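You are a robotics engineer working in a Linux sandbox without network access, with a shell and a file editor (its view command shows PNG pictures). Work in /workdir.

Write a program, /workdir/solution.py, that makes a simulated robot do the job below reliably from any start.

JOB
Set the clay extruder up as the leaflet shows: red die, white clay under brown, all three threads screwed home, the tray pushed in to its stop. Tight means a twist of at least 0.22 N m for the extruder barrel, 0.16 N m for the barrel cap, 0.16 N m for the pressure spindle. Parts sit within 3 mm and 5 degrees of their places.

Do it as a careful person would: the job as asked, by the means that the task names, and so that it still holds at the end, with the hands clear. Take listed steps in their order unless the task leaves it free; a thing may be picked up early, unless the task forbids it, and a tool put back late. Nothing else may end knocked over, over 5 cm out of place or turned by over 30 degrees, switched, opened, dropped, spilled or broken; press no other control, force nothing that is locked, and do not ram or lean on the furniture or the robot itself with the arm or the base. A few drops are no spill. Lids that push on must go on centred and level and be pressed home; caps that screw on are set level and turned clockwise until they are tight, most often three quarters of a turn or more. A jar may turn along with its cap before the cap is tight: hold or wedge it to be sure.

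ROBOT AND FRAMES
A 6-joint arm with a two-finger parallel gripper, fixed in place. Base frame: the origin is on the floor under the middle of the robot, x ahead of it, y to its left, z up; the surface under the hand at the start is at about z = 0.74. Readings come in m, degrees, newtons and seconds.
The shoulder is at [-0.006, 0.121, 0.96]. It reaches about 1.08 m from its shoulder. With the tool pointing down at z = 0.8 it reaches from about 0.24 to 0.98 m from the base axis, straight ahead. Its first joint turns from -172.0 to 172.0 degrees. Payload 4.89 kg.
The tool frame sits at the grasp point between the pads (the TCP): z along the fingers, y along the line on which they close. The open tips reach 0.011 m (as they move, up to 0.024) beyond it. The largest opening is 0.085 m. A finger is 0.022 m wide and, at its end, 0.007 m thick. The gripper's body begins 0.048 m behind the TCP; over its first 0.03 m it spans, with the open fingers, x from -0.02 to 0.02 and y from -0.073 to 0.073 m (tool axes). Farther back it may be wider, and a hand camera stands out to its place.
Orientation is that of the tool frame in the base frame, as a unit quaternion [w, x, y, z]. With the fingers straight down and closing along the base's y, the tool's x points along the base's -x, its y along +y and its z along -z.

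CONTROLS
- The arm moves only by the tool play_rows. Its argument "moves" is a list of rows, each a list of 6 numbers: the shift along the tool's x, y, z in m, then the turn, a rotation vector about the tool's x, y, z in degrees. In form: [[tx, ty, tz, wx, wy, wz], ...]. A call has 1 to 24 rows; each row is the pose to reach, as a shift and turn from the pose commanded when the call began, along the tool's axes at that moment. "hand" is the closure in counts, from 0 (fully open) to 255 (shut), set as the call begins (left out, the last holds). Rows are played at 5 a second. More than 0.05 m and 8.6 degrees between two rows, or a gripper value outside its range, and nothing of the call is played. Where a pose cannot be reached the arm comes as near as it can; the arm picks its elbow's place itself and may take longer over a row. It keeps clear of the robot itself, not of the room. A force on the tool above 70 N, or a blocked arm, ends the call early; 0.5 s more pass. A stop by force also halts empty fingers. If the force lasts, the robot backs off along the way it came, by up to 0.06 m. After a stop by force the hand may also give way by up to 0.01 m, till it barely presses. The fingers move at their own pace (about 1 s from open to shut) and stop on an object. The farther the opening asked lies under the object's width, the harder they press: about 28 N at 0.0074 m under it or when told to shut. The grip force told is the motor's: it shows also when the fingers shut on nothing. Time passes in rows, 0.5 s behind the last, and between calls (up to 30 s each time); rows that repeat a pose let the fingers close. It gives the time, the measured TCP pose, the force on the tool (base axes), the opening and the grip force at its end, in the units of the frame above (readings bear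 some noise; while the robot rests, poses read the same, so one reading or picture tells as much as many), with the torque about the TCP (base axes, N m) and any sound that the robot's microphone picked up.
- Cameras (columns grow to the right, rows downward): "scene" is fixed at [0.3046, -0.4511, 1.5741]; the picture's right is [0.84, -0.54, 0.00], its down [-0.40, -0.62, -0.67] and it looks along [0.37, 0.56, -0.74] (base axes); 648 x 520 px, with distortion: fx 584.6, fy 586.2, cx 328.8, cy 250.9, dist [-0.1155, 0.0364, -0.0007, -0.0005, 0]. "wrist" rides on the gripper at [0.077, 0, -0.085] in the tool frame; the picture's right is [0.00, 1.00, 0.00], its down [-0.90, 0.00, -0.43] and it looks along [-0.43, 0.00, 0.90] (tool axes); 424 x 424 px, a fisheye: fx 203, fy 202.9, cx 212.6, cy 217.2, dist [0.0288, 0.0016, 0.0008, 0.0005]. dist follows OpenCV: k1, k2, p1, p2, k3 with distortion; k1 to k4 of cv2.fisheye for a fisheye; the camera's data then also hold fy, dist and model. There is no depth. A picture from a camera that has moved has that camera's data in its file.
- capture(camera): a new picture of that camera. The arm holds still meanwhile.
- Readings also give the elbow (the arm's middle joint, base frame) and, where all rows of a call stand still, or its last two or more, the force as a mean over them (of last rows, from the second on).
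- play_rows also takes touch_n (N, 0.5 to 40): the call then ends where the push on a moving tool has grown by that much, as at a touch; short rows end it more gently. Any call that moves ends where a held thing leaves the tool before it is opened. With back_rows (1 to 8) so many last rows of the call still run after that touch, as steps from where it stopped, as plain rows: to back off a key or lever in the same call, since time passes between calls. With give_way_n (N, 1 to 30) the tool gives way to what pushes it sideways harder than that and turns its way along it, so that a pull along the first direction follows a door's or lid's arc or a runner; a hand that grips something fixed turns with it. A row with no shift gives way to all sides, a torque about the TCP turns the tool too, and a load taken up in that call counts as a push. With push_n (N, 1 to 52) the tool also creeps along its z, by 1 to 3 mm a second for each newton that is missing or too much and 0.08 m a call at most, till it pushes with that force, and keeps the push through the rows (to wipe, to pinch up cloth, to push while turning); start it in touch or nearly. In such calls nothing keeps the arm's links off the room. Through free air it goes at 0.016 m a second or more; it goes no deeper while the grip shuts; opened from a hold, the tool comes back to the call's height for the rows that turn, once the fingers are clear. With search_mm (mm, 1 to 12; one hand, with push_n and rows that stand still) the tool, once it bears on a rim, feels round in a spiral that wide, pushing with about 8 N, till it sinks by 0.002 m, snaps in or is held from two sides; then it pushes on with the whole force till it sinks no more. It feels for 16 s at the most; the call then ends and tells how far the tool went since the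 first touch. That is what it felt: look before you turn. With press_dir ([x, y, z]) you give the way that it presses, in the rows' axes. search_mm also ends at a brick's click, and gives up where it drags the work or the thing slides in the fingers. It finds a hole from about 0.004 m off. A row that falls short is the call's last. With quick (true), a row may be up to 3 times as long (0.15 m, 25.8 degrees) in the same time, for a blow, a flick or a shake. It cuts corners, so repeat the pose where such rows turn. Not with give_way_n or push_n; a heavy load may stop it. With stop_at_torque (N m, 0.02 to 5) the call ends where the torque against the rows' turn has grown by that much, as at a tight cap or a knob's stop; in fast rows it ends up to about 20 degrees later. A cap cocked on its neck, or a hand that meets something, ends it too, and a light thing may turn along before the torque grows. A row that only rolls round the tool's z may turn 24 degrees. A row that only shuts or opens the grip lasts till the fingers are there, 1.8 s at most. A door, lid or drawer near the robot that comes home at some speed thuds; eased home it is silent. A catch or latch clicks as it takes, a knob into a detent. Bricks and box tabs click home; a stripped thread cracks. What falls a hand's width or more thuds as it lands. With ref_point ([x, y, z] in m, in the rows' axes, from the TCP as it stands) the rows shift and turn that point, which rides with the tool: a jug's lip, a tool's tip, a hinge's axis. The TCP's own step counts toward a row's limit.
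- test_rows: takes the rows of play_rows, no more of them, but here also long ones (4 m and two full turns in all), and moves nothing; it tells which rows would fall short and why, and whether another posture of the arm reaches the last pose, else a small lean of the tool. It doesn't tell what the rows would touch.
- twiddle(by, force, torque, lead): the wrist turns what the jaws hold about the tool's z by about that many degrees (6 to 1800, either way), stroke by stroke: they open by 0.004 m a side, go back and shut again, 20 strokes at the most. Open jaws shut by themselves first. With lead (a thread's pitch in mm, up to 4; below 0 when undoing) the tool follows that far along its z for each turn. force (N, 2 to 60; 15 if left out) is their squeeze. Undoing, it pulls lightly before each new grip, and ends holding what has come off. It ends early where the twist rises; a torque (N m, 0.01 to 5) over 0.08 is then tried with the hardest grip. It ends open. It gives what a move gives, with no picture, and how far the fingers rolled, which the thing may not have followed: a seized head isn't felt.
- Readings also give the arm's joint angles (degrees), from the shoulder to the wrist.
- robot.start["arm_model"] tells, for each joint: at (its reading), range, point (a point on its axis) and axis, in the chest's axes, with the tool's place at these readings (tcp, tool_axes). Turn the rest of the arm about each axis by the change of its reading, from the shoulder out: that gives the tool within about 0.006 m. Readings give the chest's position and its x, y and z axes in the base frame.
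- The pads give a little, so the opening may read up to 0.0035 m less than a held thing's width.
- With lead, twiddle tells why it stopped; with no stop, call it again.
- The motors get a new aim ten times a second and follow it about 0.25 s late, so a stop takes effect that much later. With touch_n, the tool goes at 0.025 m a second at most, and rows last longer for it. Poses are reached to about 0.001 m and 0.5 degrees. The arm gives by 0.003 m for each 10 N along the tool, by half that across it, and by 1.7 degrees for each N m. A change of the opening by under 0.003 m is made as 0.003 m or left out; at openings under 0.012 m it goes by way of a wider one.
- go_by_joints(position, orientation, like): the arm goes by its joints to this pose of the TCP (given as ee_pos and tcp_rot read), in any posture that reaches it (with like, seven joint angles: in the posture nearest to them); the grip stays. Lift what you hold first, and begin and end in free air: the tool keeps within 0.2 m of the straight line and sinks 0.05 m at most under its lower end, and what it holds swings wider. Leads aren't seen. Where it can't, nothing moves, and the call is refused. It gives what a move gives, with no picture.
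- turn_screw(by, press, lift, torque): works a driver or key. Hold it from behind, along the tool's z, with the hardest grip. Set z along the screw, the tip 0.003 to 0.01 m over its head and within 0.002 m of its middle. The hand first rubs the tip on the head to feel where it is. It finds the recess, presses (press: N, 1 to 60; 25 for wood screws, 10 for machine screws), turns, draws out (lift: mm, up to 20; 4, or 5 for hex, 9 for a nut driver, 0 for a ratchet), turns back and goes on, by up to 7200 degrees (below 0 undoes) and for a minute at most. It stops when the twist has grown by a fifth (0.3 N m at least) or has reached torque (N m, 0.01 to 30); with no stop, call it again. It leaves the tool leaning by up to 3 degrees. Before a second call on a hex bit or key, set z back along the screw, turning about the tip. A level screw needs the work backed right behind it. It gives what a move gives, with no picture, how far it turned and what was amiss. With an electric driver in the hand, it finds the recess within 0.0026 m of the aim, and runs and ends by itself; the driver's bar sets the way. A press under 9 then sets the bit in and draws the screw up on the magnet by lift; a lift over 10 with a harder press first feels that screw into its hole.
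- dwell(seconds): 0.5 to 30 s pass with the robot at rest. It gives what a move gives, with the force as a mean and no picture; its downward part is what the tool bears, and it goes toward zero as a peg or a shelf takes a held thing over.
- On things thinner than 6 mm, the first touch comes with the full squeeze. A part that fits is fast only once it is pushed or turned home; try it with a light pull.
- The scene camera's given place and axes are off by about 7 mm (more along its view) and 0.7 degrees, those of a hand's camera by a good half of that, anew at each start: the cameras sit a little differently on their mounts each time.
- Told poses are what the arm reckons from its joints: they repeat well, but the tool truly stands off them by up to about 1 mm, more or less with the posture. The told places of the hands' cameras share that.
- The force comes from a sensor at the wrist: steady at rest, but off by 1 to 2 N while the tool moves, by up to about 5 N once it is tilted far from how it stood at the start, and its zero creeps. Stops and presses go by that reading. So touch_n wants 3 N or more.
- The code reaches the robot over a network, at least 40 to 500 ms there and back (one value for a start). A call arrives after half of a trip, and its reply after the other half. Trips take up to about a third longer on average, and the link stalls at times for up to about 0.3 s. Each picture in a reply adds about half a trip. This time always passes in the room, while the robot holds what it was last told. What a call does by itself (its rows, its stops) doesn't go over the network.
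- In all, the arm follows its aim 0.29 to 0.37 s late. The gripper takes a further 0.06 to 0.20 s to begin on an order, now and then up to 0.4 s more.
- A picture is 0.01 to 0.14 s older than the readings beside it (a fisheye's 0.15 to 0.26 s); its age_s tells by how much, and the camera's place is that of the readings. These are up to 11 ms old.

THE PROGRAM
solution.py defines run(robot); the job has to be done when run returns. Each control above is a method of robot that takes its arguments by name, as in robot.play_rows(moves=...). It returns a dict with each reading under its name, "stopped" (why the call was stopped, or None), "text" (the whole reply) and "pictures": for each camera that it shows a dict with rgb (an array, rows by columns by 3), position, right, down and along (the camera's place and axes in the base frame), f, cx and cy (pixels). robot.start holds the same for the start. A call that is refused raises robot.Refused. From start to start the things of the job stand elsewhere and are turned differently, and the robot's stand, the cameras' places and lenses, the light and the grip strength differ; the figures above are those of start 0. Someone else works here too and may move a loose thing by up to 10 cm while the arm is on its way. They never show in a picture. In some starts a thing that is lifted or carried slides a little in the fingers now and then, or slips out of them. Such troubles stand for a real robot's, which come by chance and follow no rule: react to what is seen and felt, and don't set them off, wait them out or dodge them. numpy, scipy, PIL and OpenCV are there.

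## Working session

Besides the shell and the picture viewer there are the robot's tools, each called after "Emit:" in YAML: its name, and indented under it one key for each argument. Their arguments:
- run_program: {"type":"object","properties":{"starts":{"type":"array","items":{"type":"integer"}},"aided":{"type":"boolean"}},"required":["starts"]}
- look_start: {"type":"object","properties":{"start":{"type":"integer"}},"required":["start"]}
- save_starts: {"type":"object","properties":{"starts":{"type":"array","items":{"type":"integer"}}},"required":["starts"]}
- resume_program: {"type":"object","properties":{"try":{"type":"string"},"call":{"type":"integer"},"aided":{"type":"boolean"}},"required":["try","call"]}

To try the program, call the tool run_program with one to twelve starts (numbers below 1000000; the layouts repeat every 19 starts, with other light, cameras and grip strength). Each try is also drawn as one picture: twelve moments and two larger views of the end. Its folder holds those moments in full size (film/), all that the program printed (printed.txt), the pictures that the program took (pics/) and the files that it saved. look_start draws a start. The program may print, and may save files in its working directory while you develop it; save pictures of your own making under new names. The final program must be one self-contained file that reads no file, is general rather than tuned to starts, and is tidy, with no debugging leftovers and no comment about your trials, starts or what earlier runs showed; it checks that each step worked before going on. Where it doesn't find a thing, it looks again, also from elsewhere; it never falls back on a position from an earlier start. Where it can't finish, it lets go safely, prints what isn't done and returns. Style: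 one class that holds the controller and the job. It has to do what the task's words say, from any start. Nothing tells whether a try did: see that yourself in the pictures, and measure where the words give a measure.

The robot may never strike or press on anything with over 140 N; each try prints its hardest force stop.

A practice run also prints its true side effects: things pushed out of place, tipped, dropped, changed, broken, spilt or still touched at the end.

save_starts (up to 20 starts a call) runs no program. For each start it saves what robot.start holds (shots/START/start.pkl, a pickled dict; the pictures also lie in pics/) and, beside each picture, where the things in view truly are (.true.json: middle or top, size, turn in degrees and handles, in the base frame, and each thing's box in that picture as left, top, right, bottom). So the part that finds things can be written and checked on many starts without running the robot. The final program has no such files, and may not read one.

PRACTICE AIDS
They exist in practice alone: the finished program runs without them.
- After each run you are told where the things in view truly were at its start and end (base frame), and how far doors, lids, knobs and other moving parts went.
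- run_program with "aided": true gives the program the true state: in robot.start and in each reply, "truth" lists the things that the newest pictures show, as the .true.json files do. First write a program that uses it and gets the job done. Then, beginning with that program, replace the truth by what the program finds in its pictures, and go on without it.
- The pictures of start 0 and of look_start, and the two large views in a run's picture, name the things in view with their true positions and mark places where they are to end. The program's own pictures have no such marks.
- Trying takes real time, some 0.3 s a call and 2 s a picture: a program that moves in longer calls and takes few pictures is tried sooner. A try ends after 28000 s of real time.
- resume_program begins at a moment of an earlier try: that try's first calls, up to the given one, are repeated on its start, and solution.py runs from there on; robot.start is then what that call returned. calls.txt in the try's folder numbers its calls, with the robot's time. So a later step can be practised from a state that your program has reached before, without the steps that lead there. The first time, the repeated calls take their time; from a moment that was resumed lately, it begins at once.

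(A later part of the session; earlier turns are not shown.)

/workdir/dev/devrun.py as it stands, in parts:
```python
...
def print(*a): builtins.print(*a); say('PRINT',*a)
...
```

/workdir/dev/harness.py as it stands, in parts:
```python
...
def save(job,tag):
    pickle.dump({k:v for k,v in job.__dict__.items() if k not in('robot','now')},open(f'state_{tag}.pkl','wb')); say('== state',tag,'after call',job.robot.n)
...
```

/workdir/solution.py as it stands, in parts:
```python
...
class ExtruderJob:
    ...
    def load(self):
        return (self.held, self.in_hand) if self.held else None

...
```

View /workdir/tmp/inc.png

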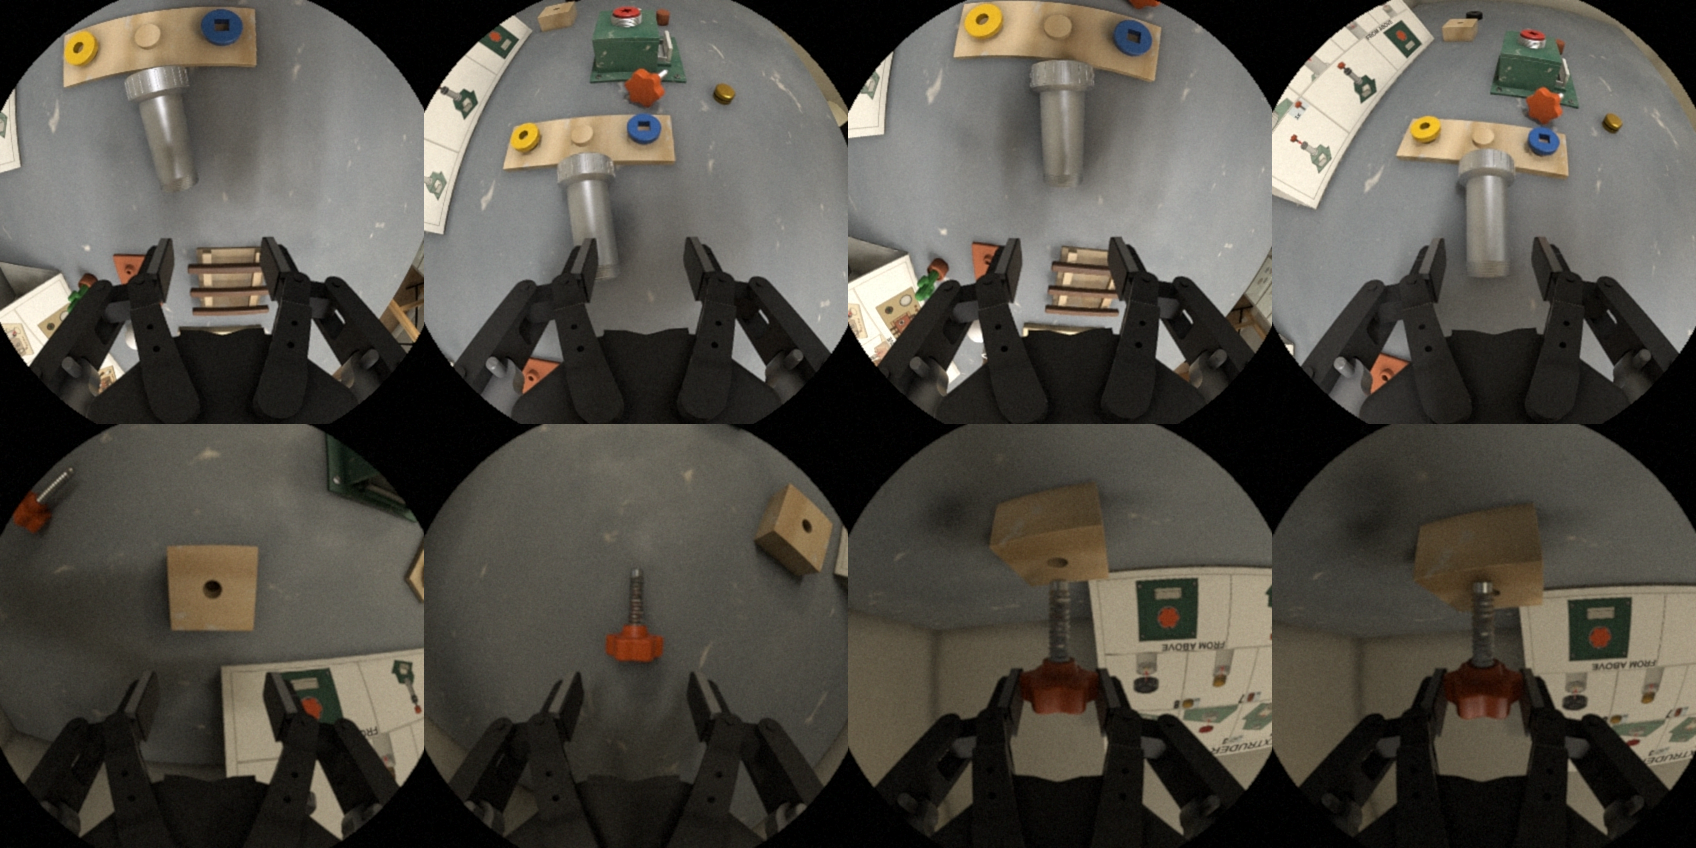

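Emit:
run_program:
  starts: [152,153,154,155,156,157,158,159,160]
  aided: false

```text
start 152: the program ran to its end; ended at 763 s after 214 calls; force stops 0; side effects: none; picture: runs/049_start152/film.png
truly, at the start (base frame, m): star die middle [0.632, 0.142, 0.762], turned -84.0 degrees; white clay roll middle [0.775, 0.05, 0.754], turned 10.0 degrees; brown clay roll middle [0.818, 0.125, 0.754], turned 77.0 degrees; brass piston middle [0.844, -0.252, 0.748], turned 148.0 degrees; catch tray middle [0.637, 0.318, 0.755], turned -160.0 degrees; extruder barrel middle [0.849, 0.313, 0.762], turned -156.0 degrees; barrel cap middle [0.613, -0.156, 0.75], turned 177.0 degrees; pressure spindle middle [0.694, -0.11, 0.761], turned 1.0 degrees; square die middle [0.568, 0.135, 0.762], turned -84.0 degrees; roof beam middle [0.632, 0.427, 0.759], turned 0.0 degrees
truly, at the end (base frame, m): catch tray middle [0.654, 0.025, 0.76], turned -90.0 degrees; extruder barrel middle [0.665, 0.025, 0.853], turned 178.0 degrees; barrel cap middle [0.665, 0.025, 0.901], turned -50.0 degrees; pressure spindle middle [0.665, 0.025, 0.927], turned 127.0 degrees; square die middle [0.568, 0.135, 0.762], turned -84.0 degrees; die board middle [0.632, 0.142, 0.749], turned -84.0 degrees; coil die middle [0.695, 0.149, 0.762], turned -84.0 degrees
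The extruder is set up.

start 153: the program ran to its end; ended at 777 s after 224 calls; force stops 0; side effects: none; picture: runs/049_start153/film.png
truly, at the start (base frame, m): star die middle [0.649, 0.202, 0.762], turned -98.0 degrees; white clay roll middle [0.687, 0.082, 0.754], turned 163.0 degrees; brown clay roll middle [0.392, -0.023, 0.754], turned -178.0 degrees; brass piston middle [0.501, -0.217, 0.748], turned -30.0 degrees; catch tray middle [0.417, 0.263, 0.755], turned 152.0 degrees; extruder barrel middle [0.747, 0.322, 0.762], turned 153.0 degrees; barrel cap middle [0.6, -0.11, 0.75], turned -7.0 degrees; pressure spindle middle [0.655, 0.068, 0.755], turned -126.0 degrees; screw block middle [0.71, -0.145, 0.758], turned -90.0 degrees
truly, at the end (base frame, m): catch tray middle [0.554, 0.026, 0.76], turned -90.0 degrees; extruder barrel middle [0.565, 0.025, 0.853], turned 14.0 degrees; barrel cap middle [0.565, 0.025, 0.901], turned 127.0 degrees; pressure spindle middle [0.565, 0.025, 0.927], turned 4.0 degrees; square die middle [0.586, 0.21, 0.762], turned -98.0 degrees; die board middle [0.649, 0.202, 0.749], turned -98.0 degrees
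The extruder is set up.

start 154: the program ran to its end; ended at 858 s after 231 calls; force stops 0; side effects: none; picture: runs/049_start154/film.png
truly, at the start (base frame, m): star die middle [0.787, 0.106, 0.762], turned -88.0 degrees; white clay roll middle [0.796, -0.109, 0.754], turned -137.0 degrees; brown clay roll middle [0.517, -0.091, 0.754], turned -82.0 degrees; brass piston middle [0.815, 0.029, 0.748], turned 39.0 degrees; catch tray middle [0.599, 0.167, 0.755], turned -74.0 degrees; extruder barrel middle [0.946, 0.236, 0.762], turned 94.0 degrees; barrel cap middle [0.881, -0.005, 0.75], turned 9.0 degrees; pressure spindle middle [0.561, 0.019, 0.761], turned 166.0 degrees
truly, at the end (base frame, m): catch tray middle [0.704, -0.026, 0.76], turned -90.0 degrees; extruder barrel middle [0.715, -0.025, 0.853], turned 14.0 degrees; barrel cap middle [0.715, -0.025, 0.901], turned 121.0 degrees; pressure spindle middle [0.715, -0.025, 0.927], turned -66.0 degrees; square die middle [0.723, 0.104, 0.762], turned -88.0 degrees; die board middle [0.787, 0.106, 0.749], turned -88.0 degrees
The extruder is set up.

start 155: the program ran to its end; ended at 905 s after 286 calls; force stops 0; side effects: none; picture: runs/049_start155/film.png
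truly, at the start (base frame, m): star die middle [0.778, 0.186, 0.762], turned -100.0 degrees; white clay roll middle [0.809, 0.087, 0.754], turned -47.0 degrees; brown clay roll middle [0.704, -0.165, 0.754], turned -170.0 degrees; brass piston middle [0.674, -0.214, 0.748], turned -137.0 degrees; catch tray middle [0.552, 0.15, 0.755], turned 63.0 degrees; extruder barrel middle [0.816, 0.002, 0.762], turned -147.0 degrees; barrel cap middle [0.555, -0.037, 0.75], turned -14.0 degrees; pressure spindle middle [0.775, -0.335, 0.761], turned 87.0 degrees; roof beam middle [0.682, 0.377, 0.759], turned 0.0 degrees; roof beam middle [0.682, 0.415, 0.759], turned 0.0 degrees; roof beam middle [0.682, 0.453, 0.759], turned 0.0 degrees; ribbed drying board middle [0.682, 0.415, 0.747], turned -90.0 degrees; square die middle [0.716, 0.198, 0.762], turned -100.0 degrees
truly, at the end (base frame, m): catch tray middle [0.704, -0.025, 0.76], turned -90.0 degrees; extruder barrel middle [0.715, -0.025, 0.853], turned 108.0 degrees; barrel cap middle [0.715, -0.025, 0.901], turned 100.0 degrees; pressure spindle middle [0.715, -0.025, 0.927], turned 112.0 degrees; square die middle [0.716, 0.198, 0.762], turned -100.0 degrees; die board middle [0.778, 0.186, 0.749], turned -100.0 degrees
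Trouble with the pressure spindle: the pressure spindle slipped out of the fingers
The extruder is set up.

start 156: the program ran to its end; ended at 723 s after 217 calls; force stops 0; side effects: none; picture: runs/049_start156/film.png
truly, at the start (base frame, m): star die middle [0.773, 0.24, 0.762], turned -94.0 degrees; white clay roll middle [0.784, 0.147, 0.754], turned 118.0 degrees; brown clay roll middle [0.82, -0.016, 0.754], turned -130.0 degrees; brass piston middle [0.446, -0.014, 0.748], turned -41.0 degrees; catch tray middle [0.499, 0.083, 0.755], turned 14.0 degrees; extruder barrel middle [0.735, 0.372, 0.762], turned -124.0 degrees; barrel cap middle [0.695, -0.201, 0.75], turned -130.0 degrees; pressure spindle middle [0.65, -0.053, 0.761], turned 38.0 degrees
truly, at the end (base frame, m): catch tray middle [0.654, 0.075, 0.76], turned -90.0 degrees; extruder barrel middle [0.665, 0.075, 0.853], turned 133.0 degrees; barrel cap middle [0.665, 0.075, 0.901], turned -10.0 degrees; pressure spindle middle [0.665, 0.075, 0.927], turned -180.0 degrees; square die middle [0.709, 0.245, 0.762], turned -94.0 degrees
The extruder is set up.

start 157: the program ran to its end; ended at 872 s after 257 calls; force stops 0; side effects: none; picture: runs/049_start157/film.png
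truly, at the start (base frame, m): star die middle [0.688, 0.121, 0.762], turned -85.0 degrees; white clay roll middle [0.758, -0.012, 0.754], turned 69.0 degrees; brown clay roll middle [0.708, -0.028, 0.754], turned -46.0 degrees; brass piston middle [0.693, -0.146, 0.748], turned -60.0 degrees; catch tray middle [0.443, 0.025, 0.755], turned -127.0 degrees; extruder barrel middle [0.765, 0.222, 0.762], turned 4.0 degrees; barrel cap middle [0.75, -0.34, 0.75], turned -130.0 degrees; pressure spindle middle [0.599, -0.163, 0.761], turned -45.0 degrees; square die middle [0.625, 0.115, 0.762], turned -85.0 degrees; roof beam middle [0.582, 0.327, 0.759], turned 0.0 degrees; roof beam middle [0.582, 0.365, 0.759], turned 0.0 degrees; die board middle [0.688, 0.121, 0.749], turned -85.0 degrees; ribbed drying board middle [0.582, 0.365, 0.747], turned -90.0 degrees; roof beam middle [0.582, 0.403, 0.759], turned 0.0 degrees; coil die middle [0.752, 0.128, 0.762], turned -85.0 degrees; flat roof middle [0.705, 0.365, 0.75], turned -90.0 degrees
truly, at the end (base frame, m): catch tray middle [0.604, -0.075, 0.76], turned -90.0 degrees; extruder barrel middle [0.615, -0.075, 0.853], turned -39.0 degrees; barrel cap middle [0.615, -0.075, 0.901], turned 9.0 degrees; pressure spindle middle [0.615, -0.075, 0.927], turned 112.0 degrees; square die middle [0.625, 0.115, 0.762], turned -85.0 degrees; die board middle [0.688, 0.121, 0.749], turned -85.0 degrees
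Trouble with the extruder barrel: the extruder barrel slipped out of the fingers
The extruder is set up.

start 158: the program ran to its end; ended at 854 s after 266 calls; force stops 0; side effects: none; picture: runs/049_start158/film.png
truly, at the start (base frame, m): star die middle [0.732, 0.235, 0.762], turned -95.0 degrees; white clay roll middle [0.607, -0.148, 0.754], turned -105.0 degrees; brown clay roll middle [0.499, 0.055, 0.754], turned -125.0 degrees; brass piston middle [0.723, -0.014, 0.748], turned 45.0 degrees; catch tray middle [0.558, 0.313, 0.755], turned 115.0 degrees; extruder barrel middle [0.828, 0.396, 0.762], turned 156.0 degrees; barrel cap middle [0.8, 0.097, 0.75], turned 175.0 degrees; pressure spindle middle [0.583, 0.118, 0.766], turned 133.0 degrees; screw block middle [0.81, -0.095, 0.758], turned -90.0 degrees
truly, at the end (base frame, m): catch tray middle [0.654, 0.075, 0.76], turned -90.0 degrees; extruder barrel middle [0.665, 0.075, 0.853], turned -5.0 degrees; barrel cap middle [0.665, 0.075, 0.901], turned -70.0 degrees; pressure spindle middle [0.665, 0.075, 0.927], turned -119.0 degrees; square die middle [0.668, 0.241, 0.762], turned -95.0 degrees; die board middle [0.732, 0.235, 0.749], turned -95.0 degrees
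The extruder is set up.

start 159: the program ran to its end; ended at 925 s after 303 calls; force stops 0; side effects: none; picture: runs/049_start159/film.png
truly, at the start (base frame, m): star die middle [0.574, 0.119, 0.762], turned -95.0 degrees; white clay roll middle [0.419, -0.077, 0.754], turned -22.0 degrees; brown clay roll middle [0.77, -0.13, 0.754], turned -84.0 degrees; brass piston middle [0.655, -0.178, 0.748], turned -130.0 degrees; catch tray middle [0.755, 0.191, 0.755], turned -136.0 degrees; extruder barrel middle [0.746, -0.008, 0.762], turned 32.0 degrees; barrel cap middle [0.629, -0.294, 0.75], turned 96.0 degrees; pressure spindle middle [0.493, -0.031, 0.755], turned 28.0 degrees
truly, at the end (base frame, m): catch tray middle [0.604, -0.074, 0.76], turned -90.0 degrees; extruder barrel middle [0.615, -0.075, 0.853], turned -8.0 degrees; barrel cap middle [0.615, -0.075, 0.901], turned -132.0 degrees; pressure spindle middle [0.615, -0.075, 0.927], turned 170.0 degrees; square die middle [0.51, 0.125, 0.762], turned -95.0 degrees; die board middle [0.574, 0.119, 0.749], turned -95.0 degrees; coil die middle [0.637, 0.114, 0.762], turned -95.0 degrees
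Trouble with the catch tray: the catch tray slipped out of the fingers
Trouble with the extruder barrel: the extruder barrel slipped out of the fingers
Trouble with the white clay: the white clay is not in sight
The extruder is set up.

start 160: the program ran to its end; ended at 749 s after 216 calls; force stops 0; side effects: none; picture: runs/049_start160/film.png
truly, at the start (base frame, m): star die middle [0.587, 0.213, 0.762], turned -111.0 degrees; white clay roll middle [0.644, -0.191, 0.754], turned -111.0 degrees; brown clay roll middle [0.637, -0.103, 0.754], turned -108.0 degrees; brass piston middle [0.524, -0.044, 0.748], turned 128.0 degrees; catch tray middle [0.781, -0.003, 0.755], turned 14.0 degrees; extruder barrel middle [0.756, 0.295, 0.762], turned -139.0 degrees; barrel cap middle [0.725, -0.289, 0.75], turned -113.0 degrees; pressure spindle middle [0.598, -0.27, 0.761], turned 60.0 degrees; square die middle [0.528, 0.236, 0.762], turned -111.0 degrees; die board middle [0.587, 0.213, 0.749], turned -111.0 degrees; coil die middle [0.647, 0.19, 0.762], turned -111.0 degrees; roof beam middle [0.632, 0.427, 0.759], turned 0.0 degrees; roof beam middle [0.632, 0.465, 0.759], turned 0.0 degrees; ribbed drying board middle [0.632, 0.465, 0.747], turned -90.0 degrees; roof beam middle [0.632, 0.503, 0.759], turned 0.0 degrees
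truly, at the end (base frame, m): catch tray middle [0.654, 0.025, 0.76], turned -90.0 degrees; extruder barrel middle [0.665, 0.025, 0.853], turned 162.0 degrees; barrel cap middle [0.665, 0.025, 0.901], turned 18.0 degrees; pressure spindle middle [0.665, 0.025, 0.927], turned 179.0 degrees; square die middle [0.528, 0.236, 0.762], turned -111.0 degrees; die board middle [0.587, 0.213, 0.749], turned -111.0 degrees; coil die middle [0.647, 0.19, 0.762], turned -111.0 degrees
The extruder is set up.
```

```bash
cd /workdir; cat > tmp/sheet.py <<'E'
import glob,json,numpy as np
from PIL import Image,ImageDraw
stand={142:(.715,.125),143:(.765,.025),144:(.715,.025),145:(.715,.025),146:(.665,.075),147:(.565,-.075),148:(.615,.075),149:(.665,-.025),150:(.615,-.025),151:(.715,-.025),152:(.665,.025),153:(.565,.025),154:(.715,-.025),155:(.715,-.025),156:(.665,.075),157:(.615,-.075),158:(.665,.075),159:(.615,-.075),160:(.665,.025)}
S=110
W=Image.new('RGB',(S*5*3,S*7))
for k,(s,xy) in enumerate(stand.items()):
    d=glob.glob(f'runs/04[89]_start{s}')[0]; crops=[]; die=None
    for f in sorted(glob.glob(d+'/pics/*_wrist.json')):
        j=json.load(open(f)); j=j.get('camera',j)
        p=np.array(j['position']); R=np.c_[j['right'],j['down'],j['along']]
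        def crop(z,h):
            l=(np.array([*xy,z])-p)@R; a=np.arctan2(np.hypot(*l[:2]),l[2]); u=l[:2]/np.hypot(*l[:2])*a*(1+.03*a*a)*j['f']+(j['cx'],j['cy'])
            return Image.open(f[:-4]+'png').convert('RGB').crop((int(u[0]-h),int(u[1]-h),int(u[0]+h),int(u[1]+h))).resize((S,S),Image.LANCZOS)
        if abs(np.linalg.norm(p-np.array([*xy,.8175]))-.15)<.012 and die is None and p[2]>.93: die=crop(.8175,45)
        if np.hypot(*(p[:2]-xy))<.015 and abs(p[2]-1.038)<.012: crops.append(crop(.903,32))
    print(s,len(crops))
    x0,y0=(k%3)*S*5,(k//3)*S
    for i,c in enumerate([die]+crops[:4]):
        if c: W.paste(c,(x0+i*S,y0))
    ImageDraw.Draw(W).text((x0+2,y0+2),str(s),fill=(255,255,0))
W.save('tmp/order.png')
E
python3 tmp/sheet.py | tr '\n' ';'; cmp solution.py runs/049_start160/solution.py && cmp solution.py runs/048_start142/solution.py && echo same; grep -n "open(\|import" solution.py
```

```text
142 3;143 3;144 3;145 3;146 3;147 3;148 3;149 3;150 3;151 3;152 3;153 3;154 3;155 3;156 3;157 3;158 3;159 3;160 3;same
8:from contextlib import suppress
9:from itertools import product
10:from types import SimpleNamespace as Record
12:import cv2
13:import numpy as np
14:from scipy.spatial import KDTree
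15:from scipy.spatial.transform import Rotation
```

View /workdir/tmp/order.png

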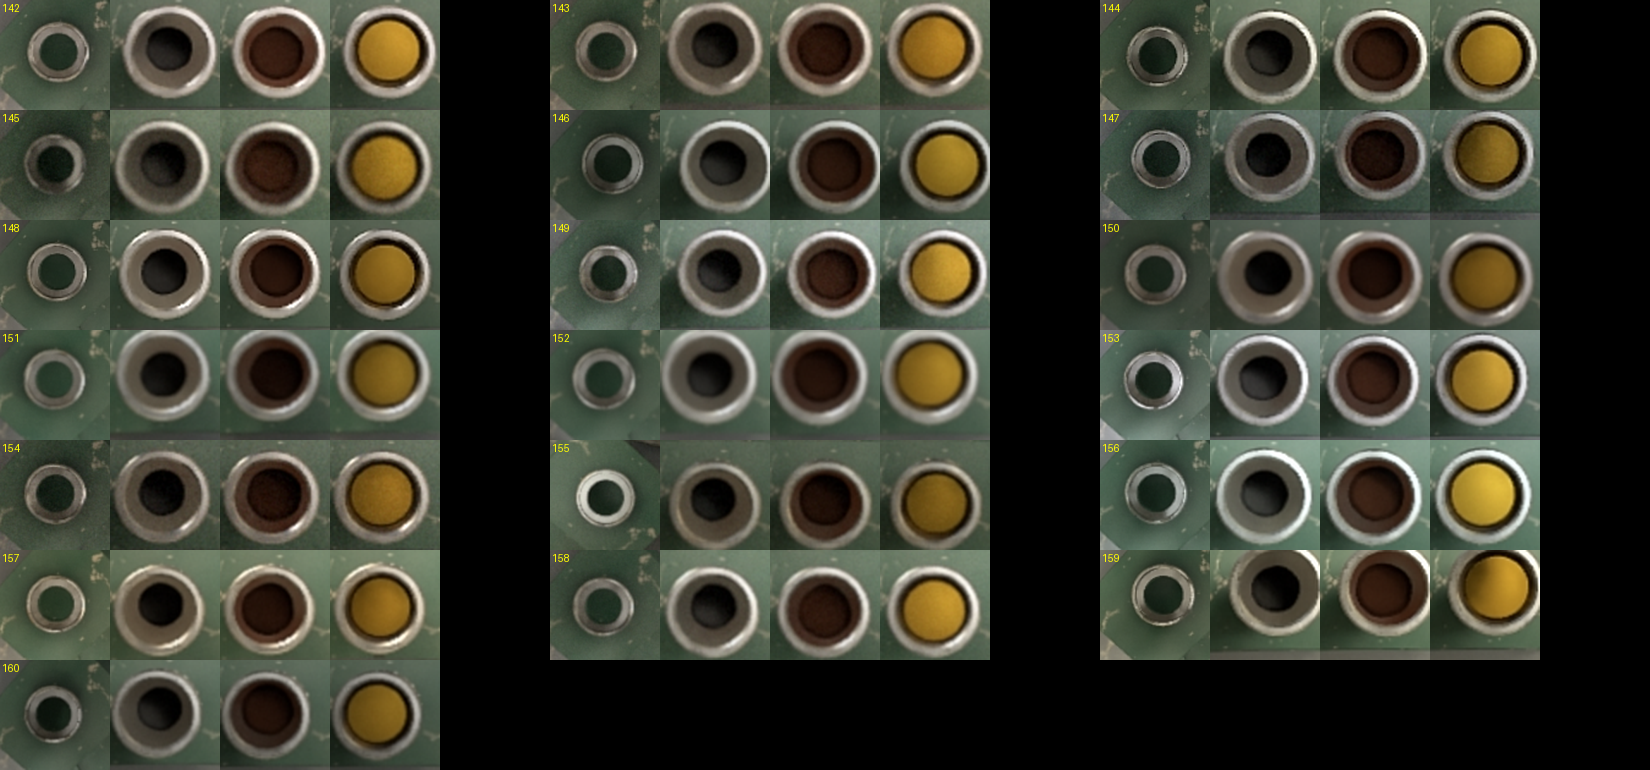

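View /workdir/runs/049_start159/film.png

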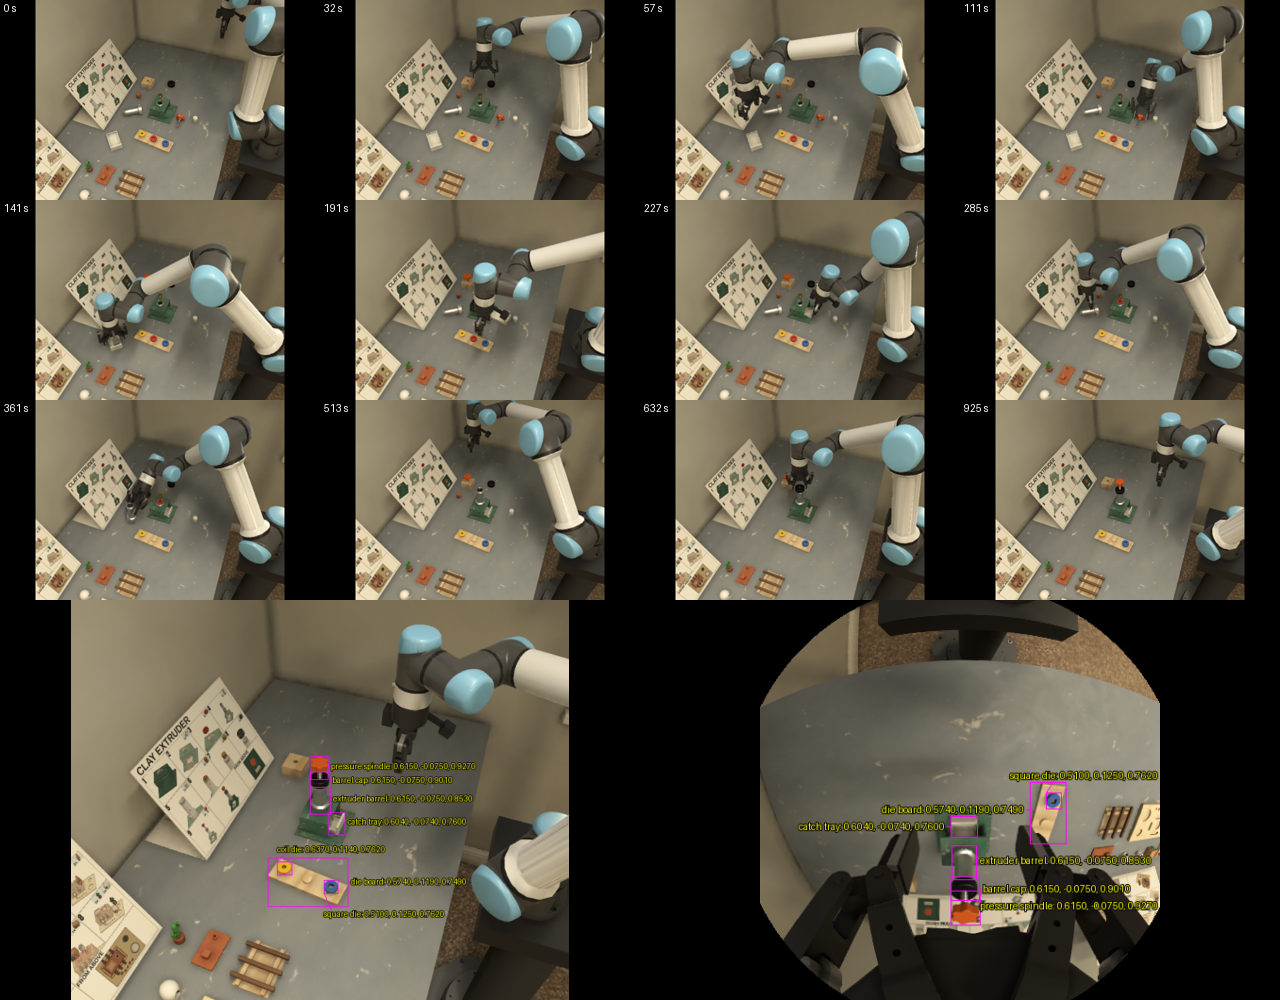

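```bash
cd /workdir; sed -e 's/<.012 and die is None and p\[2\]>.93: die=/<.008 and not crops and p[2]>.93 and abs(np.array(j["along"])@(np.array([*xy,.8175])-p)\/.15-np.cos(np.radians(10.5)))<.008: die=/' -e "s#tmp/order.png#tmp/order2.png#" tmp/sheet.py > tmp/sheet2.py; python3 tmp/sheet2.py >/dev/null
```

```text
(no output)
```

View /workdir/tmp/order2.png

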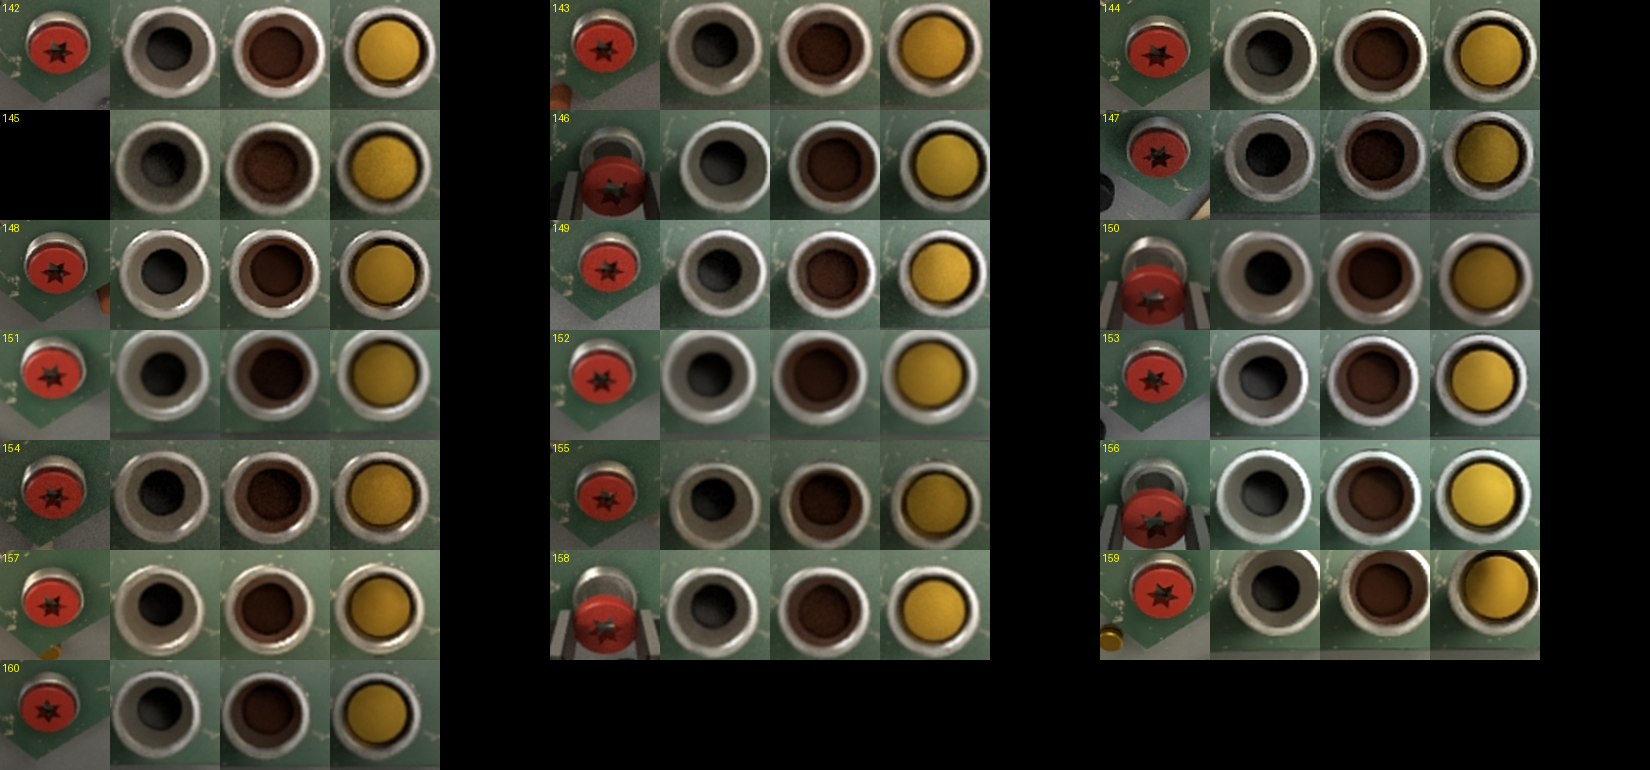

